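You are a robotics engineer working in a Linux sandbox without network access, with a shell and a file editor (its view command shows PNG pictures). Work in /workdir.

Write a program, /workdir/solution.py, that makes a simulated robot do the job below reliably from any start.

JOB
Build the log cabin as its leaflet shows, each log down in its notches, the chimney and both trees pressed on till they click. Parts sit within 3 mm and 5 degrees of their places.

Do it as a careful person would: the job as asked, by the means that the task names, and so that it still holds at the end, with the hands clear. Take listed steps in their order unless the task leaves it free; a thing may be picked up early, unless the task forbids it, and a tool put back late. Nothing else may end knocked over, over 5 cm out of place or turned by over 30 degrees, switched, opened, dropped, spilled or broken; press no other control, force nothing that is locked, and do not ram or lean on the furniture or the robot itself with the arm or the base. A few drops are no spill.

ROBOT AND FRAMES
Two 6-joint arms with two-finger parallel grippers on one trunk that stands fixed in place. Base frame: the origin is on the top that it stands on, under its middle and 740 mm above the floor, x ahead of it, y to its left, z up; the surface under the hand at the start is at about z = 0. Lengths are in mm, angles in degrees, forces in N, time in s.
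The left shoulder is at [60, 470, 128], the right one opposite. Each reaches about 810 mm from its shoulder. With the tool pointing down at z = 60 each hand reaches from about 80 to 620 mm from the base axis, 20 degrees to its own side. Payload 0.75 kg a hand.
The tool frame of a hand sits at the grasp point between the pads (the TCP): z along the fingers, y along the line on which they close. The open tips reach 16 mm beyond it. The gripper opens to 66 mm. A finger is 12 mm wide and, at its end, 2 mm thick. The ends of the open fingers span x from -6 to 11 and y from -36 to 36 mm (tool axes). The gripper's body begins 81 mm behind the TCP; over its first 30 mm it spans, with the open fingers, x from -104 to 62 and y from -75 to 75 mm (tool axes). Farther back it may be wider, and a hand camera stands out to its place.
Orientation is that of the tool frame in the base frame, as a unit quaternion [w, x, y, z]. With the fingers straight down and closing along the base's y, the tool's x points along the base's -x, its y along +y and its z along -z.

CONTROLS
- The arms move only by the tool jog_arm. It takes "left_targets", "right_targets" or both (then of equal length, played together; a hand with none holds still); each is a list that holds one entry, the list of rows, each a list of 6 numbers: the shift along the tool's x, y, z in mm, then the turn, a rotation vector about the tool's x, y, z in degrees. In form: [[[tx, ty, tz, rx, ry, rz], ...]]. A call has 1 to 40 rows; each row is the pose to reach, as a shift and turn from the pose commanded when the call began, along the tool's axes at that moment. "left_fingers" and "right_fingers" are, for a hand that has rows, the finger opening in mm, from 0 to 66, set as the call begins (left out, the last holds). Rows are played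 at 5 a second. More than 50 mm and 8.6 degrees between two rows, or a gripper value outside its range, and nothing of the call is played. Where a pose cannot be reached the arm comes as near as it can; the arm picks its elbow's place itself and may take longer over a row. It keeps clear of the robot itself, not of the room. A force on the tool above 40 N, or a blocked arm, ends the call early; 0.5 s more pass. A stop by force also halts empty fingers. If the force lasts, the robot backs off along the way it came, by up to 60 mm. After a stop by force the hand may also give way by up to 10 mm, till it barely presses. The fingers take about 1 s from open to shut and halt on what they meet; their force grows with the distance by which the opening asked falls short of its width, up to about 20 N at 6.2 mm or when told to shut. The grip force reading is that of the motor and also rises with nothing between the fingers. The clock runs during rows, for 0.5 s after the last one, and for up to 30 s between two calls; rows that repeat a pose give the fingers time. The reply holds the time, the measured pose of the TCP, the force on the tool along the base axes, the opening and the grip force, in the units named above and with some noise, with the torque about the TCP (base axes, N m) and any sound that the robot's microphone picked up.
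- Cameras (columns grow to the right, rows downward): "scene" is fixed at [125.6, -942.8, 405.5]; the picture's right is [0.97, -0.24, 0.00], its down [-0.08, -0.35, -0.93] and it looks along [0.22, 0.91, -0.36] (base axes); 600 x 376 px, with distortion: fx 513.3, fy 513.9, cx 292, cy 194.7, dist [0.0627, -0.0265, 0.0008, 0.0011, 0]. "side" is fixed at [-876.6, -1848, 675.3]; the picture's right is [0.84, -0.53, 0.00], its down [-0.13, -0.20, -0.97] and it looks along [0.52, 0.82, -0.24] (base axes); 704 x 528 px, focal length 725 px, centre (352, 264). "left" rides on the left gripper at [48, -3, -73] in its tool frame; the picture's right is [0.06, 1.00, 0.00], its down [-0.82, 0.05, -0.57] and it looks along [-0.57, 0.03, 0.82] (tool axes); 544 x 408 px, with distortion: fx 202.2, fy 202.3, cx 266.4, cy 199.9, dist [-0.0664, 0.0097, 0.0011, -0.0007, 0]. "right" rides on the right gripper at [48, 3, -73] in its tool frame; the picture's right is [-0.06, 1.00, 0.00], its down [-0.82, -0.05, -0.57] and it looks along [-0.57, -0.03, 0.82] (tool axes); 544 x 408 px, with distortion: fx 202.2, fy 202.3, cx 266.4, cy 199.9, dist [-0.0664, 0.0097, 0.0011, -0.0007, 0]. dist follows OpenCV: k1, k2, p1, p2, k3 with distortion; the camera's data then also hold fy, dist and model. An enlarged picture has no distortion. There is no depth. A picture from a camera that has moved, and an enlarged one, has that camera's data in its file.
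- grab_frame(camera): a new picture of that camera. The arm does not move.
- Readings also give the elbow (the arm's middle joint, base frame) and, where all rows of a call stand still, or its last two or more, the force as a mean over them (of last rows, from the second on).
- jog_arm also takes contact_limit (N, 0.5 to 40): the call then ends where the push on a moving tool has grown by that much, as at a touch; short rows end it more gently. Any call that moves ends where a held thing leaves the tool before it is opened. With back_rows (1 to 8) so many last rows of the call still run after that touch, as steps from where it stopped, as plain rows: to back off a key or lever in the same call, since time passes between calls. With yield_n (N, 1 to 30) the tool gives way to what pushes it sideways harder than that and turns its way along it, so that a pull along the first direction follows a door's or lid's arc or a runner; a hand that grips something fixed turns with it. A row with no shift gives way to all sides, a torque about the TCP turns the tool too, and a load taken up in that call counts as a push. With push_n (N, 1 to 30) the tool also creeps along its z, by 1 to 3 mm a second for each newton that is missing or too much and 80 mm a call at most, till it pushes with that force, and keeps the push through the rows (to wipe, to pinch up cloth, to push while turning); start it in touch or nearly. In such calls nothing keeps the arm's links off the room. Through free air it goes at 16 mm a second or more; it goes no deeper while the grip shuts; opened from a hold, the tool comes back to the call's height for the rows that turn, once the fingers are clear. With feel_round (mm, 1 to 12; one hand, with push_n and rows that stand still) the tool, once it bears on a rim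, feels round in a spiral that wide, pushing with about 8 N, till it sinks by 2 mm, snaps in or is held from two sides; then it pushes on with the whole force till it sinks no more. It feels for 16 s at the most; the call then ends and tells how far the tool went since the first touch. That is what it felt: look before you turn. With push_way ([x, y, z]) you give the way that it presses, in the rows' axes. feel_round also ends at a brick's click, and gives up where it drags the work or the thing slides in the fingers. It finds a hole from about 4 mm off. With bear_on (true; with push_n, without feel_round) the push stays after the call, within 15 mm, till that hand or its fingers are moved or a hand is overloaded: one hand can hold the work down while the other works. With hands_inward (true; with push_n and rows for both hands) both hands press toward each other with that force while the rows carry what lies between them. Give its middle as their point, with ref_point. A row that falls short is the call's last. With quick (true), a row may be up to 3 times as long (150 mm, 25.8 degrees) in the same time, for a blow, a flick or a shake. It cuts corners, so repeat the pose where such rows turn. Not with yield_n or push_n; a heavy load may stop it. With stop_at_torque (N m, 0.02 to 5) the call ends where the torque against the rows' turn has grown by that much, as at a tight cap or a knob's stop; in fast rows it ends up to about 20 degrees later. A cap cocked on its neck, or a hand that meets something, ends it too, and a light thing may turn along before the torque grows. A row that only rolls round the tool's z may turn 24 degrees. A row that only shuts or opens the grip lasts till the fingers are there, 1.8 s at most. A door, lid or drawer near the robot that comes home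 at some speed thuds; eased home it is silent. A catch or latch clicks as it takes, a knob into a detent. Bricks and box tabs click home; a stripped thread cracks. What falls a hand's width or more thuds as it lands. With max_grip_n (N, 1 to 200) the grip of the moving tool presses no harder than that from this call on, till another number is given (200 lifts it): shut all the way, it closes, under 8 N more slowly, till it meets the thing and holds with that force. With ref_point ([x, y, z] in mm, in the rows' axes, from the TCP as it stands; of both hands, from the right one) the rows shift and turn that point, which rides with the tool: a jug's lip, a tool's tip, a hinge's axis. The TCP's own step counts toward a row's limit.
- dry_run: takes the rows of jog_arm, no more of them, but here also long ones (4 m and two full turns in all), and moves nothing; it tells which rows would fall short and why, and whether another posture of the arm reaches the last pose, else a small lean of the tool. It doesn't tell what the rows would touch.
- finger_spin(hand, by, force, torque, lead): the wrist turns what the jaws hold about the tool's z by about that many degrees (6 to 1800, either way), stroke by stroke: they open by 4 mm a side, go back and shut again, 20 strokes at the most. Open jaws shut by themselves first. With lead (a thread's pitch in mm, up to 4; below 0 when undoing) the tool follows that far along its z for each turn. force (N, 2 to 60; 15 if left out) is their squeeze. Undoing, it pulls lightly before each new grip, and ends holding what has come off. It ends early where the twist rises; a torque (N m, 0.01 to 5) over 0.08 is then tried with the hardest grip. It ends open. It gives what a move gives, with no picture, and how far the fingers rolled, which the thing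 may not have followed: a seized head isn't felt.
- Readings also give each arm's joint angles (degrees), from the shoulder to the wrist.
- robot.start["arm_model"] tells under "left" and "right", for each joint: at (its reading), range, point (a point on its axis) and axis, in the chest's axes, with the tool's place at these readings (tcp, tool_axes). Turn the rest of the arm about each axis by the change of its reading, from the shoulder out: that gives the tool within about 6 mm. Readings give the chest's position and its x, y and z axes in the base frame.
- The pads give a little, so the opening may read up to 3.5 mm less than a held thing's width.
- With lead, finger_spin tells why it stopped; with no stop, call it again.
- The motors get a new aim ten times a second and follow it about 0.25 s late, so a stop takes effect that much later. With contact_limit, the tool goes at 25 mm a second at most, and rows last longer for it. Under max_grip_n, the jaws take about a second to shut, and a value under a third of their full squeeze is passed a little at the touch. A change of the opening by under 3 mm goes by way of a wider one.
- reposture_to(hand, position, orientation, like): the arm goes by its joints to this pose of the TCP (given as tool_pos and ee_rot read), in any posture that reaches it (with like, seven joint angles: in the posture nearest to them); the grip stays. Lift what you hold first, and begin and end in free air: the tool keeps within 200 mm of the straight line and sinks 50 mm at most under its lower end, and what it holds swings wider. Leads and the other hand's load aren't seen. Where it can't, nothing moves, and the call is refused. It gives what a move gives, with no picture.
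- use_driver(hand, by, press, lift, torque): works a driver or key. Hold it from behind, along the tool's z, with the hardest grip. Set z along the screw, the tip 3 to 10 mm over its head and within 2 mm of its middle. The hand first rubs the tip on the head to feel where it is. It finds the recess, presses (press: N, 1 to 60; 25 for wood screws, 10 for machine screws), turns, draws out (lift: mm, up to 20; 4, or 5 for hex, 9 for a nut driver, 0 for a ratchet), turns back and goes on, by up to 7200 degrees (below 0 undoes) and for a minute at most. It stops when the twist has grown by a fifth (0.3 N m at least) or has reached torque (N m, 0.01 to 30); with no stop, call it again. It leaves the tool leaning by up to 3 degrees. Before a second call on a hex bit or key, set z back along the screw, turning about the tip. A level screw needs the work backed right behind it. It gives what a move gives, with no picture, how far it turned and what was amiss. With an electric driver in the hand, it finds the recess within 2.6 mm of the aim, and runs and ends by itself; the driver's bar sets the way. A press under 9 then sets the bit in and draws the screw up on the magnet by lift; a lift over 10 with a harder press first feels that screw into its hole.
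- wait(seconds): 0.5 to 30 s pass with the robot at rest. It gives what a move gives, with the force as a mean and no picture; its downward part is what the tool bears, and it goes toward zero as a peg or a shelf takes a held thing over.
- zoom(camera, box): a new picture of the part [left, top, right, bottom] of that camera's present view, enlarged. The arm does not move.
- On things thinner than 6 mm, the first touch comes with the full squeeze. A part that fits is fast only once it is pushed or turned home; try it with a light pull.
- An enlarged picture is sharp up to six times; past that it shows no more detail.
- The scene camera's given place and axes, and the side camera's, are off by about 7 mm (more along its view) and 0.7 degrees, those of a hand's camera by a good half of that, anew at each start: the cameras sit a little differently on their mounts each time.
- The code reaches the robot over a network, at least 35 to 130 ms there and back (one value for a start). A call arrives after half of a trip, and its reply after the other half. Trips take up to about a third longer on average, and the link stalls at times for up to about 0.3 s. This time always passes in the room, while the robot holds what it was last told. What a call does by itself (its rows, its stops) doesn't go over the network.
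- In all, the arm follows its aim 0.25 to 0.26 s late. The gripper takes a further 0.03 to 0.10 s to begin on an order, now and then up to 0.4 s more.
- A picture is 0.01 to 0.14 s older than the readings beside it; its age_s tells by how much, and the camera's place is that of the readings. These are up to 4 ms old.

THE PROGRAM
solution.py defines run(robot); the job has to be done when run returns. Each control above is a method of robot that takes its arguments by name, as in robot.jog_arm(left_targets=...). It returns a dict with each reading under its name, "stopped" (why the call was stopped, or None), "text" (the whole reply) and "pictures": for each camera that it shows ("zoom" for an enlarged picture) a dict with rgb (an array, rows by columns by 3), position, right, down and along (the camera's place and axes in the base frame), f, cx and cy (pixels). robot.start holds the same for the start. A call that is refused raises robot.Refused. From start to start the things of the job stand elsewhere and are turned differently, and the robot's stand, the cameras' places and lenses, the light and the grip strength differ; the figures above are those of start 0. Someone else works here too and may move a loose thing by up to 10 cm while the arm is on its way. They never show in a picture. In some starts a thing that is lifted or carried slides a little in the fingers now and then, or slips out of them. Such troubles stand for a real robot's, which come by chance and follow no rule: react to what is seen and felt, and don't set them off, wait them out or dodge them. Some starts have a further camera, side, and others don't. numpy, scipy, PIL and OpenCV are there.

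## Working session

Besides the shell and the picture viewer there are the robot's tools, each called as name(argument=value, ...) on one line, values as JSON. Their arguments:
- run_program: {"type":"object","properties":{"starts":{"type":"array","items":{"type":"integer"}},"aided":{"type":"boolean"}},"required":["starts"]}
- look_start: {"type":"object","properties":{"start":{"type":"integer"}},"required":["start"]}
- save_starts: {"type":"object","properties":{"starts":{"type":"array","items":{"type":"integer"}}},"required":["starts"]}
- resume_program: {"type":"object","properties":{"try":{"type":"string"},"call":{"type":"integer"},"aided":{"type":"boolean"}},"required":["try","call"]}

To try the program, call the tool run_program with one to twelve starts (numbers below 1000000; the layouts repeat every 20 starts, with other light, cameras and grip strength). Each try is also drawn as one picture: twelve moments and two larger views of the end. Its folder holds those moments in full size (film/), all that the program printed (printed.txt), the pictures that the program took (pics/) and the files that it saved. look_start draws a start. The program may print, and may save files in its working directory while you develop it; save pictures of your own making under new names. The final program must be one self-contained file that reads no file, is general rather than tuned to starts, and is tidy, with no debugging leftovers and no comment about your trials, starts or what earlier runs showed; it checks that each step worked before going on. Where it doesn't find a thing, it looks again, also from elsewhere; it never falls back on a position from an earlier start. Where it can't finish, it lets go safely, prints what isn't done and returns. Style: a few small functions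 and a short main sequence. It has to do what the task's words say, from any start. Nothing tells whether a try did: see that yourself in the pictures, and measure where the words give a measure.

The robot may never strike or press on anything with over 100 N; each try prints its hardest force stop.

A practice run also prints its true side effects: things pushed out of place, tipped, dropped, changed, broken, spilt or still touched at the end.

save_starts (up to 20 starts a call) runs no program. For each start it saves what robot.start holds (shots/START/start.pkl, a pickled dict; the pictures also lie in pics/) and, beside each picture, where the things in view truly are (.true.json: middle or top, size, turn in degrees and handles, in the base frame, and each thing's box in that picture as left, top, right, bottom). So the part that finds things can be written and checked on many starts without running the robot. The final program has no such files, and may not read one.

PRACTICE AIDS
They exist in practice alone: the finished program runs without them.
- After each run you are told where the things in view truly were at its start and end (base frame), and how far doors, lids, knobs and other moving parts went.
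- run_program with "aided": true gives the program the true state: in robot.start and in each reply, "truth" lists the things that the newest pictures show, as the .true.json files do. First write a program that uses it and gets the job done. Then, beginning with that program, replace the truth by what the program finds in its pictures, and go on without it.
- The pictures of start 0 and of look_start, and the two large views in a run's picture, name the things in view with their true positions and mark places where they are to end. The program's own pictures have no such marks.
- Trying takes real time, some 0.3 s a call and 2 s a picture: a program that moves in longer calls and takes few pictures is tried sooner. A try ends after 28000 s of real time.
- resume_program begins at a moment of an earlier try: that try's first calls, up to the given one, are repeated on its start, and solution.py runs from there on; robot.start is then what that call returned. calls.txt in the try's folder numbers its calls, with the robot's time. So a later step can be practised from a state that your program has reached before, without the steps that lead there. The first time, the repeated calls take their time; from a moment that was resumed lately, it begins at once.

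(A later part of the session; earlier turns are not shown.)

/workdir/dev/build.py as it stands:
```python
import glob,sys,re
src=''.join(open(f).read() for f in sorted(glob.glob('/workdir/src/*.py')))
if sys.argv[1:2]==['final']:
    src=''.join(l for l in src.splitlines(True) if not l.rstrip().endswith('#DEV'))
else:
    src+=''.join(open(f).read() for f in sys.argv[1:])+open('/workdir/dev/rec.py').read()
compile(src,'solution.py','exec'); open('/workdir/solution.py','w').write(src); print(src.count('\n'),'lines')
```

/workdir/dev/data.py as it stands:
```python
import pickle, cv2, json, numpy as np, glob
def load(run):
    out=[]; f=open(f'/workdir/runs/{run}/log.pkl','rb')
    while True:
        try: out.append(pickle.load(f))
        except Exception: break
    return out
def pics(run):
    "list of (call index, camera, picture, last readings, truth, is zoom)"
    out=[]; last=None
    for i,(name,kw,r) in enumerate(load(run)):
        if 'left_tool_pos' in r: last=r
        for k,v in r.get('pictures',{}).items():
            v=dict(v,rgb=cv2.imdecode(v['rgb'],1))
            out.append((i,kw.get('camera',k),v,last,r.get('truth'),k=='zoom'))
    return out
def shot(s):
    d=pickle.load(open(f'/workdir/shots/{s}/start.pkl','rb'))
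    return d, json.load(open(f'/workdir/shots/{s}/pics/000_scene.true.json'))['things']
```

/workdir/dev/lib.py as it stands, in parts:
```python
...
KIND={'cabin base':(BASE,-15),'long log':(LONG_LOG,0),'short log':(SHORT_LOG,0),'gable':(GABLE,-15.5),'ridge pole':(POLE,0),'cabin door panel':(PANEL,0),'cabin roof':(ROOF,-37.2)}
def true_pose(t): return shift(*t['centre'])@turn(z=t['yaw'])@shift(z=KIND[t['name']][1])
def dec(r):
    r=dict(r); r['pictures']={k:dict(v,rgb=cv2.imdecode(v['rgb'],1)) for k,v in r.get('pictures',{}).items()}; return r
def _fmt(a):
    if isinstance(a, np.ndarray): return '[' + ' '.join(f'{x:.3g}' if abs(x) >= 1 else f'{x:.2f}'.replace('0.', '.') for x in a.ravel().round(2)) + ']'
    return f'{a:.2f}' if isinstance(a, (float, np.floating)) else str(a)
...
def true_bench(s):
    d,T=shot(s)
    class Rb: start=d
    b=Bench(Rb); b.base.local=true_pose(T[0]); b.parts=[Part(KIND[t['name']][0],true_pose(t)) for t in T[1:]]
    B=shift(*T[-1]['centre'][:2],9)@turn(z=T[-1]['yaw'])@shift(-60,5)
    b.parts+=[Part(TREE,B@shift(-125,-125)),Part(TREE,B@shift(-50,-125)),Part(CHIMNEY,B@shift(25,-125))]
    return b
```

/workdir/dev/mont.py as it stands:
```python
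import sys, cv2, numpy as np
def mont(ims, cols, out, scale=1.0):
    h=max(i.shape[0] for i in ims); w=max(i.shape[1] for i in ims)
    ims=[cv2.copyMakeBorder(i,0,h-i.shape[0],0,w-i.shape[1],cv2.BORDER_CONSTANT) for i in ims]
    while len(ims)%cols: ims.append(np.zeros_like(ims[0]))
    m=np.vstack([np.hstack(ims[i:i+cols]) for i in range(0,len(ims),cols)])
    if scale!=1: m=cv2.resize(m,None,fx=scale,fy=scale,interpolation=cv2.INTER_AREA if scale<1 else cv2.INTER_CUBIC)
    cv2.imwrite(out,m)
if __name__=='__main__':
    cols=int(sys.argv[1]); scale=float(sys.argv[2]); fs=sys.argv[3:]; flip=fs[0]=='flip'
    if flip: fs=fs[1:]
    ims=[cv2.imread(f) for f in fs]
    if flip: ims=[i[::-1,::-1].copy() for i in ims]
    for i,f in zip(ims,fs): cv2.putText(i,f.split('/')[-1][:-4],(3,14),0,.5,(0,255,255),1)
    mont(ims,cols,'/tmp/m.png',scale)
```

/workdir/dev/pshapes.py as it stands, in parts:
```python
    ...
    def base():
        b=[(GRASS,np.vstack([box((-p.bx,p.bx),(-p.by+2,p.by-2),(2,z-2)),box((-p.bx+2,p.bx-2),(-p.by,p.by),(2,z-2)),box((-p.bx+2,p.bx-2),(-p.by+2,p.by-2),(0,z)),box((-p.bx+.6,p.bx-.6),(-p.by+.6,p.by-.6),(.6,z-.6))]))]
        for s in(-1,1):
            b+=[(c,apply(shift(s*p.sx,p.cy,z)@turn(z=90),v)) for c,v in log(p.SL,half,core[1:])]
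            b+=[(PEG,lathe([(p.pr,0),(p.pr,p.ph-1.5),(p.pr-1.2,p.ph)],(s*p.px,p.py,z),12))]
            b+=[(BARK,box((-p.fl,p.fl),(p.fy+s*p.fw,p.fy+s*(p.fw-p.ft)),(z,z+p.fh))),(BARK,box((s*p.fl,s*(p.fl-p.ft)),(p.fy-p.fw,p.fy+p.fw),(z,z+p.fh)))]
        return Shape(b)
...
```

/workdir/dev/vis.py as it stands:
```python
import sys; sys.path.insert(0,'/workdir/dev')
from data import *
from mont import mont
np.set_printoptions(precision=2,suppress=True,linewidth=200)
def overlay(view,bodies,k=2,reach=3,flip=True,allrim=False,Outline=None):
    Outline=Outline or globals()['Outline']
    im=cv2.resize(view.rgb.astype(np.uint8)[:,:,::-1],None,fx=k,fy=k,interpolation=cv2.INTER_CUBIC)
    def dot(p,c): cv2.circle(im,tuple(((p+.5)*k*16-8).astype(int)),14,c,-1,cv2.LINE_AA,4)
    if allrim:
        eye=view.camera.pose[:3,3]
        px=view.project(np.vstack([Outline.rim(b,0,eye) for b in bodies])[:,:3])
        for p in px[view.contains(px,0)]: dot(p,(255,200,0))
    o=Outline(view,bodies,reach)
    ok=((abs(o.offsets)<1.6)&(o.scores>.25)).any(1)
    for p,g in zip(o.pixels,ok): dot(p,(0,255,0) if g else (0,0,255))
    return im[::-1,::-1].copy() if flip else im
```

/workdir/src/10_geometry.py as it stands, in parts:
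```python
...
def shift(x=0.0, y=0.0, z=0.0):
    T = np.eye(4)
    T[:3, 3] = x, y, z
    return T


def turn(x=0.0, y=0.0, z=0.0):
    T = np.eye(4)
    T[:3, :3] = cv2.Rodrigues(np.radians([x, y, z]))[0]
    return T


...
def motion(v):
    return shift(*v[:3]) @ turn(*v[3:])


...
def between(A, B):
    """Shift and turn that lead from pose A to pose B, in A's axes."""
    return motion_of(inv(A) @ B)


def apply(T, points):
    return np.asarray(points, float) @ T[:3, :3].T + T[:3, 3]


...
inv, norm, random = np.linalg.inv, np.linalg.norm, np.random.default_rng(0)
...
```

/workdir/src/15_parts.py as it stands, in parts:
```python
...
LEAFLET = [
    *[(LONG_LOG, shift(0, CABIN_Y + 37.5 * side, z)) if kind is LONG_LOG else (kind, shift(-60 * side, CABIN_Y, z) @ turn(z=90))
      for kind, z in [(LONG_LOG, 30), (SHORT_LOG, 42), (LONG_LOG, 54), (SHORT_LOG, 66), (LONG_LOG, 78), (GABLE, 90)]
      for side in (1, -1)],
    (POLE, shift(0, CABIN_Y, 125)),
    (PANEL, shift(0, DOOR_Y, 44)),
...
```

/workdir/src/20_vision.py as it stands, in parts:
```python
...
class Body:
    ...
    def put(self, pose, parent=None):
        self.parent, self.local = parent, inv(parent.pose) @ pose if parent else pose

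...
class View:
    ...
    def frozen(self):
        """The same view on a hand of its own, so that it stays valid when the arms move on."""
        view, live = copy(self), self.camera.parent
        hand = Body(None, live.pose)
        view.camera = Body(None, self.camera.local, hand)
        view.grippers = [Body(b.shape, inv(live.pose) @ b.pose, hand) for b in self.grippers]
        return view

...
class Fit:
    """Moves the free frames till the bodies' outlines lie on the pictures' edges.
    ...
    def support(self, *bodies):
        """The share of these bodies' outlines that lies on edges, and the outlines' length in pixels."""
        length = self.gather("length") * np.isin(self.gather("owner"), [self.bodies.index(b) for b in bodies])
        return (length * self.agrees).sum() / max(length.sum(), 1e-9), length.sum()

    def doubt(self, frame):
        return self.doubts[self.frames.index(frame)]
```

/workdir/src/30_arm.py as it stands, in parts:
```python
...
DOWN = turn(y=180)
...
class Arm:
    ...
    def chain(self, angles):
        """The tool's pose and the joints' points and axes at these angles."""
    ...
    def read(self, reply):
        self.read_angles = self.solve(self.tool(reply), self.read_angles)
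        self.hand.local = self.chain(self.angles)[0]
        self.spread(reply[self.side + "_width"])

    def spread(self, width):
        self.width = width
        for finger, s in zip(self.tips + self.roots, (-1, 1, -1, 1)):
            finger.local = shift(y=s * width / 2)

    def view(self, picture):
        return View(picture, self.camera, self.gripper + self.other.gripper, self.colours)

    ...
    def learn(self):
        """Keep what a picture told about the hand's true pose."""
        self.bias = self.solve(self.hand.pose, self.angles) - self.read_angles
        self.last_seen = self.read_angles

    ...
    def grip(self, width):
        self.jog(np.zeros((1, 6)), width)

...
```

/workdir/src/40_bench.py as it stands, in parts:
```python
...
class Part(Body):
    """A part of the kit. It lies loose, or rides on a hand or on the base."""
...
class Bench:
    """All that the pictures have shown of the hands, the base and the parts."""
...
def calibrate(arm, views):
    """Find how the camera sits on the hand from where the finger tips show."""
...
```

```bash
cd /workdir; wc -l src/*; head -70 runs/009_start0/printed.txt | cut -c1-150
cat > dev/show.py <<'E'
# usage: show.py run n [n...]  -> overlays of the logged states with those call numbers
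exec(open('/workdir/dev/lib.py').read())
KINDS={k.name:k for k,_ in LEAFLET}
def states(run):
    f=open(f'/workdir/runs/{run}/states.pkl','rb'); out=[]
    while True:
        try: out.append(pickle.load(f))
        except Exception: return out
_c={}
def restore(run,st):
    if run not in _c:
        _c.clear(); L=load(run)
        class Rb: start=dec(L[0][2])
        _c[run]=L,Bench(Rb)
    L,b=_c[run]; b.base.local=st['base']; b.parts=[]
    for a,(pose,cam,w,col,bias,ra) in zip(b.arms,st['arms']): a.hand.local,a.camera.local,a.colours,a.bias,a.read_angles,a.load=pose,cam,col,bias,ra,None; a.spread(w)
    for name,pose,par in st['parts']:
        p=Part(KINDS[name],pose); b.parts.append(p)
        if par=='base': p.put(pose,b.base)
        elif par: a=b.arms[par=='right']; p.put(pose,a.hand); a.load=p
    for s,i in zip(b.seats,st['seats']): s.part=b.parts[i] if i>=0 else None
    views=[]
    for n,pose in st['views']:
        name,kw,r=L[n]; a=b.arms[kw['camera']=='right']; v=a.view(list(dec(r)['pictures'].values())[0]); v.n=n
        if abs(v.camera.pose-pose).max()>1e-6: v=v.frozen(); v.camera.parent.local=pose@inv(v.camera.local)
        views.append(v)
    return b,views,b.parts[st['part']] if st['part']>=0 else None
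if __name__=='__main__' and sys.argv[0].endswith('show.py'):
    run=sys.argv[1]; S=states(run); ims=[]; raw='raw' in sys.argv
    for n in [int(x) for x in sys.argv[2:] if x.isdigit()]:
        st=[s for s in S if s['n']<=n][-1]; b,views,part=restore(run,st)
        for v in views:
            im=overlay(v,[b.base]+b.parts,k=2,Outline=Outline) if not raw else cv2.resize(np.uint8(v.rgb[::-1,::-1,::-1]),None,fx=2,fy=2)
            cv2.putText(im,str(v.n),(5,30),0,1,(0,255,255),2); ims.append(im)
    mont(ims,2 if len(ims)<=4 else 3,'/tmp/m.png',0.7 if len(ims)<=4 else 0.55)
E
sed -i 's/,14,c,-1,cv2.LINE_AA,4)/,12,c,-1,cv2.LINE_AA,4)/' dev/vis.py
```

```text
  112 src/10_geometry.py
  103 src/15_parts.py
  257 src/20_vision.py
   95 src/25_search.py
  201 src/30_arm.py
  102 src/40_bench.py
   99 src/50_plan.py
  115 src/60_task.py
 1084 total
   0     0 mount left [-.03 -3.75 -9.08 -.03 -.01 .14] [1 247]
   0     0 mount right [-1.47 -1.17 -7.01 -.02 -.03 .14] [1 248]
   0     0 travel right [290 -300 300] height 216.10
   1     3 travel left [300 165 270] height 270.00
   3     5 base 0.99 1237.53
   3     5 found long log 0.79 [223 289 15.8 -.14 .11 92.5]
   3     5 found long log 0.93 [275 291 16.7 -.09 .12 92.7]
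   3     5 found short log 0.77 [215 462 17.8 -.17 -.18 -87]
   3     5 found long log 1.00 [328 293 18.9 -.09 -.09 -87]
   3     5 found short log 0.91 [267 466 20.2 -.05 -.04 -87]
   3     5 found long log 1.00 [380 295 18.5 -.06 -.09 -86.9]
   3     5 found short log 0.92 [318 468 20.5 -.03 .03 93.1]
   3     5 found short log 0.87 [369 472 20.2 .00 -.02 -86.9]
   3     5 travel left [410 375 270] height 263.97
   5     9 look left 1 [2.64 -10.9 -.95 -.43 -.02 -.37] [1 630] [.85 2.32e+03]
   5     9 found long log 0.95 [434 299 17.9 -.05 -.01 -87.3]
   5     9 found gable 0.96 [432 479 17.2 .01 -.01 -86.8]
   5     9 found long log 0.98 [488 303 16 .03 .07 -87.2]
   5     9 found ridge pole 0.06 [338 299 16 -.00 -.00 -86.9]
   5     9 travel left [280 375 300] height 271.81
   7    12 look left 0.74 [-1.2 2.05 6 .50 .19 .26] [.97 1.02e+03] [.97 4.5e+03]
   7    12 mount left [.09 -.01 -.36 -.07 -.03 .14] [.99 736]
   7    12 travel right [300 -95 270] height 270.00
   9    16 look right 1 [2.75 -11 -1.46 .98 2.02 4.52] [1 1.2e+03] [.97 2.57e+03]
   9    16 found roof 0.71 [301 -385 10.9 -.25 -.06 -104]
   9    16 found tree 1.00 [212 -248 8.32 -.03 .04 139]
   9    16 found tree 1.00 [231 -174 8.22 -.02 .04 138]
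   9    16 found chimney 1.00 [193 -323 8.75 -.01 -.01 -80.8]
   9    16 found door 0.94 [334 -201 34.4 -.06 -.02 81.9]
   9    16 travel right [410 -305 270] height 270.00
  11    19 look right 1 [-3.07 -15.6 -5.72 -.28 -4.08 3.7] [.65 451] [.46 776]
  11    19 found gable 0.71 [486 -267 22.6 .01 .03 -108]
  11    19 found roof 0.36 [315 -386 8.68 -.01 -.02 -108]
  11    19 found ridge pole 0.92 [433 -431 16.2 -.01 -.01 -109]
  11    19 travel right [280 -305 300] height 274.97
  13    22 look right 0.58 [6.04 5.6 -7.52 .95 2.9 -3.99] [.99 809] [.85 1.96e+03]
  13    22 mount right [.00 -.04 -.05 -.03 -.02 .12] [.99 741]
  13    22 missing []
  13    22 plan long log 1.12 left hold [2.16 .00 10] z [-.02 -.17 -.98] x [.12 .98 -.17] [42 -11 145 12 39 -54] [51 40 67 8 67 -48]
  13    22 travel right [169 -108 213] height 213.38
  14    27 travel left [222 289 102] height 101.98
  16    31 look left 1 [1.11 8.13 -7.68 1.61 .79 .16] [.92 588] [.91 4.01e+03]
  16    31 locate long log [3.85 -.23 -2.48 .07 -.19 -.00] [.95 690] doubt [.18 2.55 1.58 .92 1 .20]
  18    34 look left 0.57 [.08 -1.88 1.38 -.50 -.19 .44] [.87 293] [.86 2.37e+03]
  18    34 locate long log [-11.3 .00 -.02 .02 .34 .02] [.95 798] doubt [.17 2.57 .69 .76 .99 .15]
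  23    40 look left 0.15 [-.77 .03 .87 -.10 -.15 -.01] [.83 318] [.80 1.99e+03]
  23    40 locate long log [.06 -.01 .18 -.01 .09 -.03] [.89 796] doubt [.12 1.62 .43 .38 .50 .13]
  24    41 gripped 20.50 [-2.39 -2.06 1.36 -.12 -.67 -.50]
  26    43 look left 0.24 [.11 -.55 -.65 .00 .26 -.18] [.82 162] [.87 1.54e+03]
  26    43 locate long log [-1.24 .15 1.56 .20 .19 -.15] [.95 638] doubt [2.94 .40 1.02 2.47 .64 .48]
  26    43 travel left [382 21.7 65.6] height 69.24
  28    47 look left 1 [-6.97 11.1 10.7 6.23 -2.78 -.63] [.55 1.02e+03] [.54 1.19e+03]
  29    47 look right 1 [12.3 11.2 .34 -.25 1.08 -.52] [.90 2.17e+03] [.91 2.64e+03]
  29    47 locate long log [-.65 .21 1.77 -.18 .91 -.04] [.65 1.11e+03] doubt [.44 .30 .27 2.2 .26 .46]
  33    52 look left 0.39 [1.23 2.75 -3.07 2.15 .06 1.22] [.62 984] [.54 1.23e+03]
  34    52 look right 0.00 [.51 -.29 -.20 .02 -.10 -.04] [.92 1.93e+03] [.90 2.41e+03]
  34    52 locate long log [-3.25 -.06 1.54 -.03 -2.6 -.08] [.66 998] doubt [.29 .15 .25 1.29 .26 .23]
  34    52 over 16 [-4.34 3.18 4.94 -1.74 -2.64 -1.89]
  38    56 look left 0.16 [-1.51 .13 -4.61 -.31 .57 .30] [.64 1.07e+03] [.55 1.33e+03]
  39    56 look right 0.00 [-.03 .24 .07 .00 -.04 .05] [.92 1.9e+03] [.88 2.39e+03]
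  39    56 locate long log [.50 .01 .15 .06 .66 .08] [.77 975] doubt [.24 .15 .18 1.19 .22 .24]
  39    56 over 9 [.18 -1.18 4.36 .29 1.5 -.01]
  43    60 look left 0.06 [.36 -1.05 .36 .11 .06 .03] [.64 994] [.57 1.25e+03]
  44    60 look right 0.00 [-.18 .14 .06 .06 -.02 -.04] [.91 1.89e+03] [.88 2.37e+03]
  44    60 locate long log [-.01 -.01 .66 -.00 -.11 .13] [.78 961] doubt [.24 .14 .19 1.21 .22 .24]
  44    60 over 9 [1.16 .13 2.22 .24 -.21 -.12]
  48    64 look left 0.01 [-.30 -.34 -.07 -.01 .03 .11] [.65 982] [.57 1.24e+03]
  49    64 look right 0.01 [.07 .11 .15 -.01 .06 .06] [.91 1.92e+03] [.88 2.4e+03]
  49    64 locate long log [.02 -.05 .22 -.26 -.08 -.07] [.80 943] doubt [.24 .14 .18 1.2 .22 .23]
  49    64 over 9 [-.74 .84 .64 -.06 .09 -.00]
```

```bash
cd /workdir && python3 dev/show.py 009_start0 16 18 44 97 104
```

```text
(no output)
```

View /tmp/m.png

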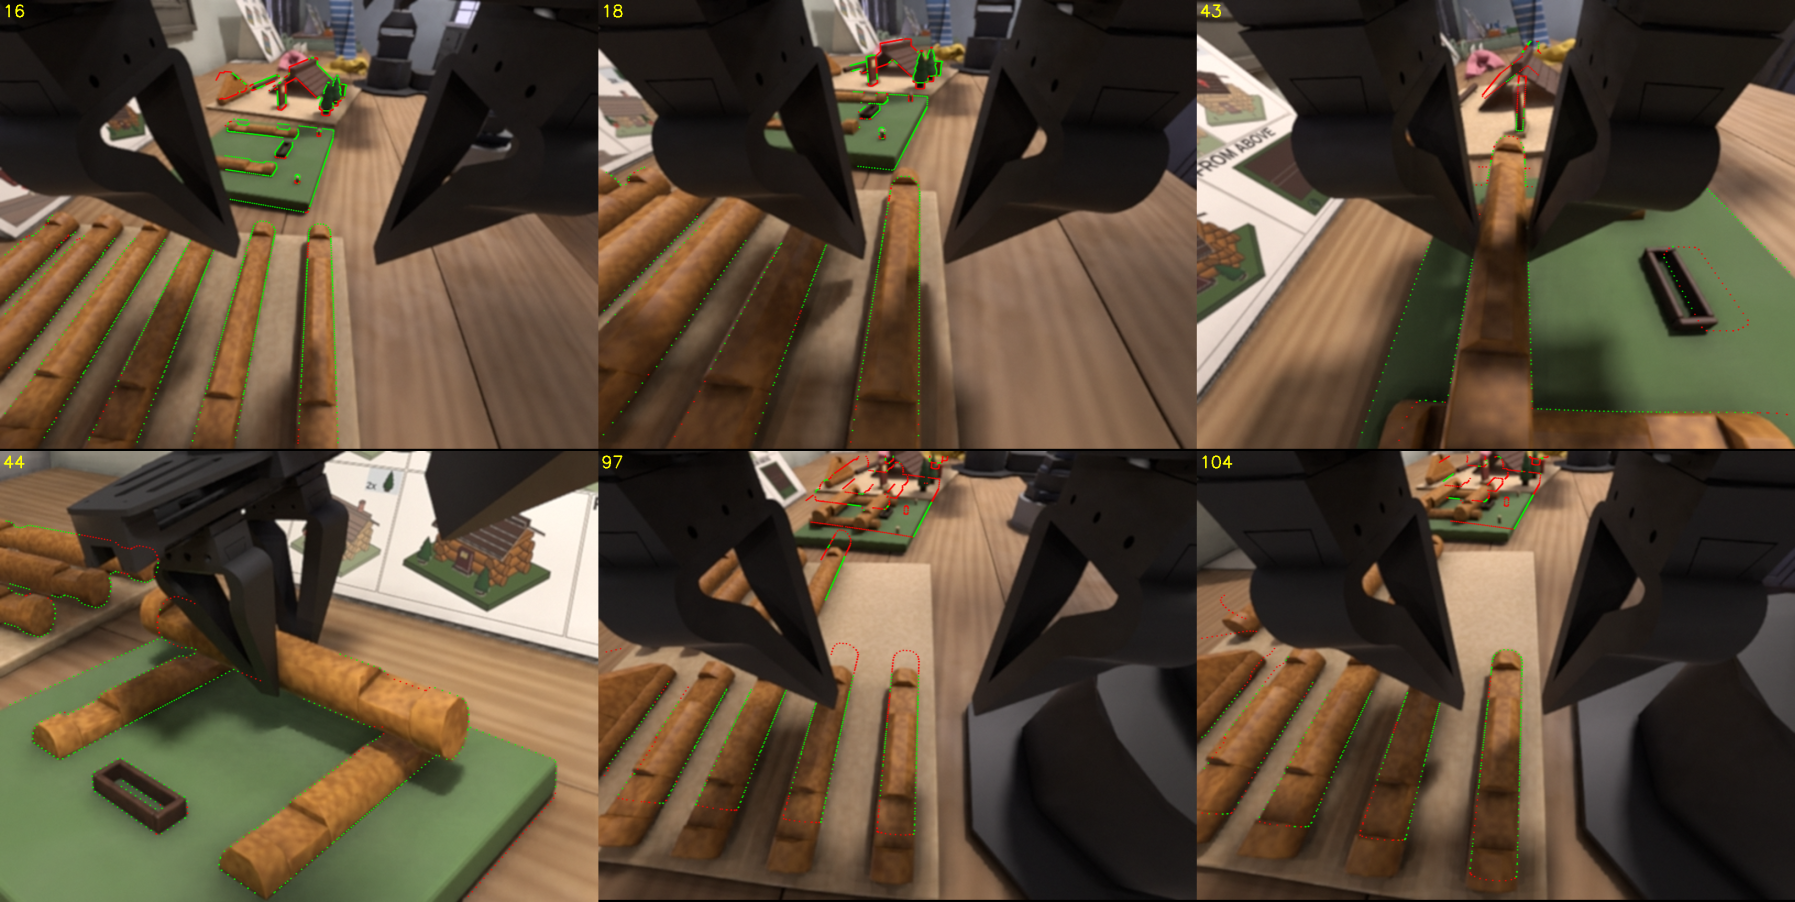

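```bash
cd /workdir && python3 - <<'E'
exec(open('dev/lib.py').read())
L=load('009_start0')
for n in (96,98,100,101):
    name,kw,r=L[n]; print(n,np.array(kw['left_targets'][0][-1]),r['left_tool_pos'],r['left_joint angles'],[l for l in r['text'].split('\n') if not l.startswith(('left_','right_','chest','time'))])
E
cat > /tmp/b1.py <<'E'
exec(open('/workdir/dev/lib.py').read())
out={}
for run in sys.argv[2:]:
    s=int(run.split('start')[1]); L=load(run); b=true_bench(s%20)
    class Rb: start=dec(L[0][2])
    b2=Bench(Rb); b.arms=b2.arms
    for a in b.arms: calibrate(a,[a.view(Rb.start['pictures'][a.side])])
    res=[]
    for n,(name,kw,r) in enumerate(L):
        if 'left_tool_pos' in r:
            for a in b.arms: a.read(r)
        for c,p in dec(r)['pictures'].items():
            c=kw.get('camera',c)
            if c not in('left','right'): continue
            a=b.arms[c=='right']
            if abs(a.read_angles-a.last_seen).max()<6: continue
            bodies=[b.base]+[Part(KIND[t['name']][0],true_pose(t)) for t in r['truth'] if t['name']!='cabin base']+b.parts[-3:]
            v=a.view(p); T=a.hand.local; tr=[]
            for k in range(12):
                a.hand.local=a.chain(a.angles+(k>0)*random.normal(size=6)*[.7,.7,.7,1.5,1.5,1.5])[0]
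                f=Fit([v],bodies,{a.hand:[10,10,10,3,3,3]},(32,16,8,4,3)); tr.append((f.support(*bodies)[0],a.hand.local,f.doubt(a.hand)))
                if tr[-1][0]>.9: break
            q,a.hand.local,d=max(tr,key=itemgetter(0)); a.learn()
            res.append((c,a.read_angles,a.bias,q,d))
            if run[:3]!='008': print(n,c,len(tr),f'{tr[0][0]:.2f} {q:.2f}',_fmt(a.read_angles.round()),_fmt(a.bias))
    out[run]=res
pickle.dump(out,open(sys.argv[1],'wb'))
E
export OMP_NUM_THREADS=1; python3 /tmp/b1.py /tmp/b2.pkl 005_start20 008_start{4,5,6,7,8,9,10,11,12,13} > /tmp/o2 & python3 /tmp/b1.py /tmp/b1.pkl 009_start0 005_start0; wait
```

```text
96 [ 453.29 -148.91  -23.49    0.6     4.39   -9.19] [208.1, 463.3, 86.1] [2.5, -38.3, 0.0, 150.7, 0.0, 64.7, -85.3] ["left joints allow a turn about the tool's z of: [90.0, -260.0]"]
98 [-2.29 -1.6  41.36 -1.79 -3.07 -1.01] [207.6, 463.4, 85.6] [2.5, -38.3, 0.0, 150.9, 0.1, 64.5, -85.3] ["left hand out of reach, approached as far as the arm can: row 2 (row 2: the arm would meet the robot's body; short by 5.0 mm and 0.0 degrees)", "left joints allow a turn about the tool's z of: [90.0, -260.0]"]
100 [ 7.1  -0.98 57.37 -3.07 -2.23 -1.34] [209.1, 464.8, 67.6] [1.1, -36.6, 0.0, 153.9, 0.8, 58.8, -86.6] ["left hand out of reach, approached as far as the arm can: row 5 (row 5: the arm would meet the robot's body; short by 15.0 mm and 1.0 degrees)", "left joints allow a turn about the tool's z of: [80.0, -260.0]"]
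101 [ 5.94 -2.24 39.31 -2.01 -1.65 -0.99] [209.4, 464.8, 66.8] [1.1, -36.6, 0.0, 154.1, 0.8, 58.4, -86.6] ["left hand out of reach, approached as far as the arm can: row 2 (row 2: the arm would meet the robot's body; short by 4.0 mm and 0.0 degrees)", "left joints allow a turn about the tool's z of: [80.0, -260.0]"]
mount left [-.03 -3.75 -9.08 -.03 -.01 .14] [1 247]
mount right [-1.47 -1.17 -7.01 -.02 -.03 .14] [1 248]
0 right 1 0.94 0.94 [54 28 52 .00 101 54] [-.51 -.21 .73 .88 .43 3.53]
0 left 1 0.94 0.94 [49 -2 79 .00 104 49] [-.52 .42 -.50 -.05 2 .53]
3 left 1 0.94 0.94 [52 7 74 .00 100 52] [-.61 .59 -.76 .08 2.14 .46]
5 left 12 0.89 0.89 [15 .00 81 -.00 98 15] [.16 1.41 -1.75 .02 2.48 1.41]
7 left 1 0.95 0.95 [21 -22 98 -.00 103 21] [-.42 -.12 .33 .21 1.16 .71]
9 right 1 0.93 0.93 [58 20 54 .00 106 57] [-.36 -.02 .33 .86 .74 3.64]
11 right 12 0.84 0.87 [26 7 73 -1 98 21] [-.30 -1.12 1.43 .97 -.22 3.71]
13 right 12 0.88 0.88 [40 -10 87 .00 105 31] [-.16 -.45 .68 .91 .39 3.87]
16 left 12 0.86 0.86 [42 -21 136 8 57 -50] [-2.09 .77 -.80 .78 2.76 -1.01]
18 left 12 0.69 0.69 [45 -16 145 9 40 -49] [-1.67 .93 -1.02 .60 2.8 -.57]
28 left 1 0.92 0.92 [52 37 65 7 68 -47] [-.88 1.26 -2.01 .65 3.46 .34]
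29 right 12 0.86 0.88 [92 -13 120 -47 48 70] [-.53 .10 .77 .57 .74 3.95]
33 left 12 0.89 0.90 [55 30 77 2 58 -45] [-.79 .50 -.72 .43 2.33 .62]
58 left 12 0.85 0.85 [45 -8 125 -2 59 -43] [-2 .60 -.97 .84 3.02 -.98]
60 left 12 0.70 0.70 [45 -1 129 .00 48 -42] [-1.45 .69 -1.11 .42 3.12 -.23]
70 left 12 0.72 0.73 [63 37 67 1 74 -35] [-.88 .60 -1.05 .32 2.94 .32]
97 left 12 0.84 0.84 [3 -38 151 -.00 65 -85] [-.71 2.32 -1.45 .52 1.81 .37]
104 left 12 0.78 0.78 [1 -37 154 1 58 -87] [-.41 2.31 -1.5 .42 1.88 .88]
mount left [-.03 -3.75 -9.08 -.03 -.01 .14] [1 247]
mount right [-1.47 -1.17 -7.01 -.02 -.03 .14] [1 248]
0 right 1 0.94 0.94 [54 28 52 .00 101 54] [-.51 -.21 .73 .88 .43 3.53]
0 left 1 0.94 0.94 [49 -2 79 .00 104 49] [-.52 .42 -.50 -.05 2 .53]
5 right 1 0.98 0.98 [41 -5 115 41 48 -71] [-1.15 -.27 .20 .94 1.36 3.37]
15 left 1 0.94 0.94 [52 34 56 -12 82 53] [-.51 .54 -.74 -.06 1.9 .67]
25 left 1 0.95 0.95 [66 25 77 -1 80 66] [-.71 .28 -.36 .15 2.12 .24]
27 left 12 0.88 0.88 [70 32 61 -.00 87 -19] [-.52 .14 .28 -.13 1.62 .70]
29 left 12 0.79 0.80 [65 21 105 34 26 -52] [-1.12 .61 -.72 1.26 3.01 -.21]
37 left 12 0.82 0.83 [87 16 116 -45 56 116] [.20 -.32 .94 -.65 1.79 1.52]
43 left 12 0.87 0.88 [59 21 95 -8 77 151] [-.55 .57 -1.04 -.35 2.53 .76]
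48 left 1 0.92 0.92 [57 31 67 -.00 82 -38] [-.93 1.15 -1.78 .56 3.29 .30]
122 left 1 0.90 0.90 [58 33 72 -.00 75 -38] [-.94 1.06 -1.69 .58 3.28 .20]
124 left 1 0.92 0.92 [57 32 56 -.00 93 -39] [-.91 1.14 -1.76 .53 3.09 .30]
126 left 1 0.91 0.91 [52 39 52 -.00 89 -44] [-.93 1.51 -2.44 .67 3.55 .38]
128 left 12 0.89 0.90 [47 31 72 16 66 -54] [-1.14 1.38 -1.93 1.17 3.49 -.01]
130 left 2 0.90 0.90 [51 25 80 .00 77 45] [-.73 .88 -1.29 .23 2.66 .35]
132 left 1 0.96 0.96 [59 50 33 -.00 97 53] [-.56 1.3 -2.31 .04 3.12 .56]
134 left 1 0.95 0.95 [66 41 53 -.00 88 59] [-.44 .70 -.98 -.25 2.44 .82]
136 left 1 0.92 0.92 [59 18 91 -.00 73 53] [-.89 .50 -.68 .30 2.28 .23]
138 left 1 0.93 0.93 [59 15 77 -.00 90 53] [-.73 .58 -.78 .21 2.34 .37]
140 left 1 0.96 0.96 [61 37 48 3 109 12] [-.75 .83 -1.34 .10 2.75 .45]
143 right 1 0.95 0.95 [63 27 67 -.00 86 63] [-.75 -.24 .90 1.1 .27 3.35]
145 right 12 0.87 0.87 [67 27 77 -.00 77 67] [-.72 -.33 1.07 .97 .16 3.17]
147 right 1 0.92 0.92 [59 37 57 -.00 86 59] [-.65 -.07 .53 .89 .53 3.38]
149 right 1 0.93 0.93 [66 47 40 -.00 92 66] [-.62 -.12 .75 .97 .50 3.46]
151 right 1 0.95 0.95 [60 36 56 8 72 -26] [-.73 .10 .23 1.19 .91 3.3]
153 right 1 0.92 0.92 [60 36 64 9 63 -27] [-.93 .24 -.04 1.45 1.17 3.13]
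155 right 1 0.95 0.95 [63 36 59 -.00 84 -21] [-.76 .28 -.13 .99 1.31 3.34]
```

```bash
cd /workdir && cat > /tmp/b2.py <<'E'
exec(open('/workdir/dev/lib.py').read())
from scipy.optimize import least_squares
D={**pickle.load(open('/tmp/b1.pkl','rb')),**pickle.load(open('/tmp/b2.pkl','rb'))}
for runs in (['009_start0','005_start0'],['005_start20']):
    class Rb: start=dec(load(runs[0])[0][2])
    b=Bench(Rb)
    for a in b.arms:
        m0=a.camera.local; calibrate(a,[a.view(Rb.start['pictures'][a.side])]); print('finger-based mount shift (tool axes)',a.camera.local[:3,3]-m0[:3,3])
        R=[r for run in runs for r in D[run] if r[0]==a.side and r[3]>.8]
        def res(p,use):
            out=[]
            for c,q,bias,_,d in R:
                T,pts,ax=a.chain(q); com=apply(T,(0,0,-120))
                g=np.array([np.cross(ax[i],com-pts[i])[2] for i in range(6)])/300
                P=a.chain(q+p[:6]+use[1]*g*p[12:18])[0]@a.camera.local@motion(p[6:12]*use[0])
                out.append(between(P,a.chain(q+bias)[0]@a.camera.local)/[1,1,1,.3,.3,.3])
            return np.r_[np.ravel(out),p/np.r_[[2]*6,5,5,5,.5,.5,.5,[1]*6]]
        for use in ((0,0),(1,0),(1,1)):
            s=least_squares(res,np.zeros(18),args=(use,),loss='soft_l1'); e=s.fun[:-18].reshape(-1,6)*[1,1,1,.3,.3,.3]
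            print(runs[0],a.side,len(R),use,'rms',_fmt(e.std(0)),'max',_fmt(abs(e).max(0)),'b',_fmt(s.x[:6]),'M',_fmt(np.r_[a.camera.local[:3,:3]@s.x[6:9],s.x[9:12]]),'k',_fmt(s.x[12:]))
E
OMP_NUM_THREADS=1 python3 /tmp/b2.py
cat > /tmp/t1.py <<'E'


def run(robot):
    b = Bench(robot); arm = b.arms[0]; first = True
    for r, y in [(135, 470), (145, 470), (155, 470), (165, 470), (180, 470)]:
        for side in (0, 10):
            line = []
            for lean in (-40, -20, 0, 20, 40):
                pose = shift(60 + r, y, 28) @ turn(y=side) @ turn(z=-90) @ turn(y=lean) @ DOWN
                rep = robot.dry_run(left_targets=[[between(arm.hand.pose, p).tolist() for p in (shift(100, 0, 150) @ pose, shift(z=80) @ pose, shift(z=30) @ pose, pose)]])
                if first: print(rep); first = False
                print(r, side, lean, rep['text'][:330].replace('\n', ' | '))
E
python3 dev/build.py /tmp/t1.py
```

```text
mount left [-.03 -3.75 -9.08 -.03 -.01 .14] [1 247]
finger-based mount shift (tool axes) [ 8.27 -0.54 -5.26]
009_start0 left 26 (0, 0) rms [2.33 1.37 1.27 .22 .31 .26] max [6.68 3.75 4.19 .71 .94 .80] b [-.70 .64 -.84 .21 2.36 .45] M [.00 .00 .00 .00 .00 .00] k [.00 .00 .00 .00 .00 .00]
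009_start0 left 26 (1, 0) rms [2.09 1.63 1.09 .21 .24 .20] max [6.78 5.2 3.52 .63 .55 .46] b [-.60 .88 -.61 .05 2.08 .55] M [.40 1.37 -3.14 -.21 -.29 -.26] k [.00 .00 .00 .00 .00 .00]
009_start0 left 26 (1, 1) rms [2.03 1.62 1.03 .22 .24 .20] max [6.74 5.39 3.18 .74 .54 .47] b [-.59 1.17 -.45 .06 2.08 .55] M [.50 1.49 -3.09 -.20 -.28 -.26] k [-.00 .17 .20 .50 .25 -.00]
mount right [-1.47 -1.17 -7.01 -.02 -.03 .14] [1 248]
finger-based mount shift (tool axes) [ 5.07 -1.16 -5.07]
009_start0 right 14 (0, 0) rms [.90 1.15 1.3 .28 .16 .14] max [1.92 2.53 3.7 .86 .36 .37] b [-.64 -.12 .60 1.01 .56 3.4] M [.00 .00 .00 .00 .00 .00] k [.00 .00 .00 .00 .00 .00]
009_start0 right 14 (1, 0) rms [.70 1.29 1.21 .28 .14 .12] max [1.47 2.69 3.29 .84 .31 .28] b [-.68 .08 .32 .99 .74 3.26] M [.99 -.17 -.27 -.10 .04 .17] k [.00 .00 .00 .00 .00 .00]
009_start0 right 14 (1, 1) rms [.80 1.33 1.01 .25 .13 .14] max [1.51 2.56 2.74 .78 .29 .37] b [-.69 -.34 .31 .99 .74 3.26] M [.95 -.09 -.20 -.08 .04 .17] k [-.00 -.24 -.03 -.06 -.15 -.00]
mount left [-3.59 .14 -2.83 -.05 -.01 -.08] [.97 253]
finger-based mount shift (tool axes) [ 1.3  -3.68 -2.39]
005_start20 left 17 (0, 0) rms [1.66 1.08 .56 .22 .21 .23] max [5.21 2.46 1.05 .44 .69 .48] b [-.64 .93 -.99 -.04 2.4 1.07] M [.00 .00 .00 .00 .00 .00] k [.00 .00 .00 .00 .00 .00]
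005_start20 left 17 (1, 0) rms [1.46 1.04 .62 .22 .22 .21] max [4.4 2.28 1.18 .49 .62 .48] b [-.66 .92 -.75 .03 2.22 .98] M [-.58 -.34 -1.2 -.09 .11 .01] k [.00 .00 .00 .00 .00 .00]
005_start20 left 17 (1, 1) rms [1.35 1.01 .59 .22 .22 .20] max [3.82 2.26 1.29 .50 .66 .43] b [-.65 1.24 -.30 .02 2.21 .99] M [-.48 -.27 -1.32 -.07 .09 -.00] k [-.00 .18 .49 .87 .24 -.00]
mount right [3.29 .02 -1.48 -.04 .00 -.12] [.95 262]
finger-based mount shift (tool axes) [ 0.63  3.33 -1.23]
005_start20 right 9 (0, 0) rms [.42 .96 .81 .10 .16 .09] max [1.15 2.32 2.14 .21 .33 .14] b [-.66 .18 .30 .90 .80 3.36] M [.00 .00 .00 .00 .00 .00] k [.00 .00 .00 .00 .00 .00]
005_start20 right 9 (1, 0) rms [.24 .92 .72 .13 .11 .09] max [.48 2.3 1.53 .33 .21 .14] b [-.56 .20 .56 .90 .44 3.34] M [-.58 -.79 -1.59 .10 -.17 .02] k [.00 .00 .00 .00 .00 .00]
005_start20 right 9 (1, 1) rms [.26 .60 .70 .08 .11 .09] max [.49 1.06 1.64 .17 .22 .14] b [-.55 -.45 1.28 .88 .43 3.36] M [-.52 -.81 -1.83 .11 -.14 .04] k [-.00 -.38 .71 .19 .02 -.00]
1137 lines
```

run_program(starts=[0], aided=true)

```text
start 0: the program ran to its end; ended at 4 s after 50 calls; force stops 0; side effects: none; picture: runs/010_start0/film.png
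truly, at the start (base frame, mm): cabin base middle [328.0, 45.0, 15.0], turned -96.0 degrees; long log middle [221.0, 298.0, 21.0], turned -86.0 degrees; long log middle [274.0, 301.0, 21.0], turned -86.0 degrees; short log middle [210.0, 478.0, 21.0], turned -86.0 degrees; short log middle [263.0, 481.0, 21.0], turned -86.0 degrees; long log middle [327.0, 305.0, 21.0], turned -86.0 degrees; long log middle [380.0, 308.0, 21.0], turned -86.0 degrees; short log middle [315.0, 484.0, 21.0], turned -86.0 degrees; short log middle [368.0, 488.0, 21.0], turned -86.0 degrees; long log middle [433.0, 311.0, 21.0], turned -86.0 degrees; long log middle [486.0, 315.0, 21.0], turned -86.0 degrees; gable middle [429.0, 491.0, 37.0], turned -86.0 degrees; gable middle [470.0, -240.0, 37.0], turned -104.0 degrees; ridge pole middle [430.0, -405.0, 16.0], turned -104.0 degrees; cabin door panel middle [338.0, -188.0, 35.0], turned -104.0 degrees; cabin roof middle [309.0, -371.0, 46.0], turned -104.0 degrees
truly, at the end (base frame, mm): cabin base middle [328.0, 45.0, 15.0], turned -96.0 degrees; long log middle [221.0, 298.0, 21.0], turned -86.0 degrees; long log middle [274.0, 301.0, 21.0], turned -86.0 degrees; short log middle [210.0, 478.0, 21.0], turned -86.0 degrees; short log middle [263.0, 481.0, 21.0], turned -86.0 degrees; long log middle [327.0, 305.0, 21.0], turned -86.0 degrees; long log middle [380.0, 308.0, 21.0], turned -86.0 degrees; short log middle [315.0, 484.0, 21.0], turned -86.0 degrees; short log middle [368.0, 488.0, 21.0], turned -86.0 degrees; long log middle [433.0, 311.0, 21.0], turned -86.0 degrees; long log middle [486.0, 315.0, 21.0], turned -86.0 degrees; gable middle [429.0, 491.0, 37.0], turned -86.0 degrees; gable middle [470.0, -240.0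, 37.0], turned -104.0 degrees; ridge pole middle [430.0, -405.0, 16.0], turned -104.0 degrees; cabin door panel middle [338.0, -188.0, 35.0], turned -104.0 degrees; cabin roof middle [309.0, -371.0, 46.0], turned -104.0 degrees
 axes)
155 10 0 left hand would fall short: row 4 (row 4: the arm would meet the robot's body; short by 27.0 mm and 0.0 degrees; no clear posture reaches the last pose from here; it does with the tool turned by [0.0, 15.0, 0.0] degrees about the base axes)
155 10 20 left hand would fall short: row 4 (row 4: the arm would meet the robot's body; short by 28.0 mm and 0.0 degrees; no clear posture reaches the last pose from here; it does with the tool turned by [1.0, 14.0, 5.0] degrees about the base axes)
155 10 40 left hand would fall short: row 3, 4 (row 3: the arm would meet the robot's body; short by 10.0 mm and 0.0 degrees; no clear posture reaches the last pose from here; it does with the tool turned by [2.0, 12.0, 9.0] degrees about the base axes)
165 0 -40 left hand would fall short: row 3, 4 (row 3: the arm would meet the robot's body; short by 13.0 mm and 0.0 degrees; no clear posture reaches the last pose from here; it does with the tool turned by [0.0, 11.0, -10.0] degrees about the base axes)
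165 0 -20 left hand would fall short: row 4 (row 4: the arm would meet the robot's body; short by 32.0 mm and 0.0 degrees; no clear posture reaches the last pose from here; it does with the tool turned by [0.0, 14.0, -5.0] degrees about the base axes)
165 0 0 left hand would fall short: row 4 (row 4: the arm would meet the robot's body; short by 23.0 mm and 0.0 degrees; no clear posture reaches the last pose from here; it does with the tool turned by [0.0, 15.0, 0.0] degrees about the base axes)
165 0 20 left hand would fall short: row 4 (row 4: the arm would meet the robot's body; short by 23.0 mm and 0.0 degrees; no clear posture reaches the last pose from here; it does with the tool turned by [0.0, 14.0, 5.0] degrees about the base axes)
165 0 40 left hand would fall short: row 3, 4 (row 3: the arm would meet the robot's body; short by 5.0 mm and 0.0 degrees; no clear posture reaches the last pose from here; it does with the tool turned by [0.0, 12.0, 10.0] degrees about the base axes)
165 10 -40 every row is in reach
165 10 -20 every row is in reach
165 10 0 every row is in reach
165 10 20 every row is in reach
165 10 40 every row is in reach
180 0 -40 every row is in reach
180 0 -20 every row is in reach
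180 0 0 every row is in reach
180 0 20 every row is in reach
180 0 40 every row is in reach
180 10 -40 every row is in reach
180 10 -20 every row is in reach
180 10 0 every row is in reach
180 10 20 every row is in reach
180 10 40 every row is in reach
```

```bash
cd /workdir && head -1 runs/010_start0/printed.txt | cut -c1-600; tail -n +2 runs/010_start0/printed.txt | sed -E 's/left hand would fall short: //; s/the arm would meet the robot.s body; //; s/no clear posture reaches the last pose from here//; s/ degrees about the base axes//; s/it does with the tool turned by//; s/ and [0-9.]+ degrees//' | head -30
```

```text
{'stopped': None, 'text': "left hand would fall short: row 3, 4 (row 3: the arm would meet the robot's body; short by 45.0 mm and 0.0 degrees; no clear posture reaches the last pose from here)", 'left hand would fall short': "row 3, 4 (row 3: the arm would meet the robot's body; short by 45.0 mm and 0.0 degrees; no clear posture reaches the last pose from here)", 'truth': [{'name': 'cabin base', 'centre': [328.0, 45.0, 15.0], 'size': [220.0, 200.0, 30.0], 'yaw': -96.0, 'tilt': 0, 'foot_top_z': [0.0, 30.0]}, {'name': 'long log', 'centre': [221.0, 298.0, 21.0], 'size': [170.0, 22.0, 24.0], 'yaw'
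135 0 -40 row 3, 4 (row 3: short by 45.0 mm; )
135 0 -20 row 3, 4 (row 3: short by 45.0 mm; )
135 0 0 row 3, 4 (row 3: short by 44.0 mm; )
135 0 20 row 3, 4 (row 3: short by 44.0 mm; )
135 0 40 row 3, 4 (row 3: short by 40.0 mm; )
135 10 -40 row 3, 4 (row 3: short by 40.0 mm; )
135 10 -20 row 3, 4 (row 3: short by 40.0 mm; )
135 10 0 row 3, 4 (row 3: short by 38.0 mm; )
135 10 20 row 3, 4 (row 3: short by 38.0 mm; )
135 10 40 row 3, 4 (row 3: short by 34.0 mm; )
145 0 -40 row 3, 4 (row 3: short by 36.0 mm; )
145 0 -20 row 3, 4 (row 3: short by 35.0 mm; )
145 0 0 row 3, 4 (row 3: short by 34.0 mm; )
145 0 20 row 3, 4 (row 3: short by 31.0 mm; )
145 0 40 row 3, 4 (row 3: short by 32.0 mm; ;  [0.0, 23.0, 19.0])
145 10 -40 row 3, 4 (row 3: short by 31.0 mm; ;  [19.0, 16.0, -17.0])
145 10 -20 row 3, 4 (row 3: short by 31.0 mm; )
145 10 0 row 3, 4 (row 3: short by 34.0 mm; ;  [0.0, 30.0, 0.0])
145 10 20 row 3, 4 (row 3: short by 31.0 mm; ;  [2.0, 28.0, 10.0])
145 10 40 row 3, 4 (row 3: short by 32.0 mm; ;  [3.0, 23.0, 19.0])
155 0 -40 row 3, 4 (row 3: short by 26.0 mm; ;  [0.0, 23.0, -20.0])
155 0 -20 row 3, 4 (row 3: short by 20.0 mm; ;  [0.0, 28.0, -11.0])
155 0 0 row 3, 4 (row 3: short by 14.0 mm; ;  [0.0, 30.0, 0.0])
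155 0 20 row 3, 4 (row 3: short by 13.0 mm; ;  [0.0, 14.0, 5.0])
155 0 40 row 3, 4 (row 3: short by 19.0 mm; ;  [0.0, 12.0, 10.0])
155 10 -40 row 3, 4 (row 3: short by 18.0 mm; ;  [-2.0, 11.0, -10.0])
155 10 -20 row 3, 4 (row 3: short by 8.0 mm; ;  [-1.0, 14.0, -5.0])
155 10 0 row 4 (row 4: short by 27.0 mm; ;  [0.0, 15.0, 0.0])
155 10 20 row 4 (row 4: short by 28.0 mm; ;  [1.0, 14.0, 5.0])
155 10 40 row 3, 4 (row 3: short by 10.0 mm; ;  [2.0, 12.0, 9.0])
```

```bash
cd /workdir && cat > /tmp/t1.py <<'E'


def run(robot):
    b = Bench(robot); arm = b.arms[0]
    def limit(z=28, side=0, yaw=-90, lean=0, az=0):
        lo, hi = 80, 240
        while hi - lo > 2.6:
            r = (lo + hi) / 2
            pose = shift(60, 470, z) @ turn(z=az) @ shift(r) @ turn(y=side) @ turn(z=yaw) @ turn(y=lean) @ DOWN
            rep = robot.dry_run(left_targets=[[between(arm.hand.pose, p).tolist() for p in (shift(100, 0, 100) @ pose, pose)]])
            if 'every row' in rep['text']: hi = r
            else: lo = r
        return hi
    for w in (66, 30):
        arm.grip(w)
        print('w', w, 'z', [(z, limit(z=z)) for z in (20, 28, 40, 60, 90, 130)])
        print('w', w, 'side', [(s, limit(side=s)) for s in (-15, 15, 30, 45)])
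        print('w', w, 'yaw', [(s, limit(yaw=s)) for s in (0, 90)])
    print('lean', [(s, limit(lean=s)) for s in (-50, -25, 25, 50)])
    print('az', [(s, limit(az=s)) for s in (-60, -30, -15, 15, 30)])
E
python3 dev/build.py /tmp/t1.py
```

```text
1145 lines
```

run_program(starts=[0], aided=true)

```text
start 0: the program ran to its end; ended at 15 s after 200 calls; force stops 0; side effects: none; picture: runs/011_start0/film.png
truly, at the start (base frame, mm): cabin base middle [328.0, 45.0, 15.0], turned -96.0 degrees; long log middle [221.0, 298.0, 21.0], turned -86.0 degrees; long log middle [274.0, 301.0, 21.0], turned -86.0 degrees; short log middle [210.0, 478.0, 21.0], turned -86.0 degrees; short log middle [263.0, 481.0, 21.0], turned -86.0 degrees; long log middle [327.0, 305.0, 21.0], turned -86.0 degrees; long log middle [380.0, 308.0, 21.0], turned -86.0 degrees; short log middle [315.0, 484.0, 21.0], turned -86.0 degrees; short log middle [368.0, 488.0, 21.0], turned -86.0 degrees; long log middle [433.0, 311.0, 21.0], turned -86.0 degrees; long log middle [486.0, 315.0, 21.0], turned -86.0 degrees; gable middle [429.0, 491.0, 37.0], turned -86.0 degrees; gable middle [470.0, -240.0, 37.0], turned -104.0 degrees; ridge pole middle [430.0, -405.0, 16.0], turned -104.0 degrees; cabin door panel middle [338.0, -188.0, 35.0], turned -104.0 degrees; cabin roof middle [309.0, -371.0, 46.0], turned -104.0 degrees
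truly, at the end (base frame, mm): cabin base middle [328.0, 45.0, 15.0], turned -96.0 degrees; long log middle [221.0, 298.0, 21.0], turned -86.0 degrees; long log middle [274.0, 301.0, 21.0], turned -86.0 degrees; short log middle [210.0, 478.0, 21.0], turned -86.0 degrees; short log middle [263.0, 481.0, 21.0], turned -86.0 degrees; long log middle [327.0, 305.0, 21.0], turned -86.0 degrees; long log middle [380.0, 308.0, 21.0], turned -86.0 degrees; short log middle [315.0, 484.0, 21.0], turned -86.0 degrees; short log middle [368.0, 488.0, 21.0], turned -86.0 degrees; long log middle [433.0, 311.0, 21.0], turned -86.0 degrees; long log middle [486.0, 315.0, 21.0], turned -86.0 degrees; gable middle [429.0, 491.0, 37.0], turned -86.0 degrees; gable middle [470.0, -240.0, 37.0], turned -104.0 degrees; ridge pole middle [430.0, -405.0, 16.0], turned -104.0 degrees; cabin door panel middle [338.0, -188.0, 35.0], turned -104.0 degrees; cabin roof middle [309.0, -371.0, 46.0], turned -104.0 degrees
w 66 z [(20, 167.5), (28, 167.5), (40, 165.0), (60, 157.5), (90, 142.5), (130, 85.0)]
w 66 side [(-15, 197.5), (15, 155.0), (30, 145.0), (45, 145.0)]
w 66 yaw [(0, 135.0), (90, 167.5)]
w 30 z [(20, 150.0), (28, 150.0), (40, 147.5), (60, 140.0), (90, 125.0), (130, 82.5)]
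w 30 side [(-15, 197.5), (15, 135.0), (30, 127.5), (45, 130.0)]
w 30 yaw [(0, 135.0), (90, 150.0)]
lean [(-50, 180.0), (-25, 150.0), (25, 147.5), (50, 172.5)]
az [(-60, 150.0), (-30, 157.5), (-15, 155.0), (15, 157.5), (30, 160.0)]
```

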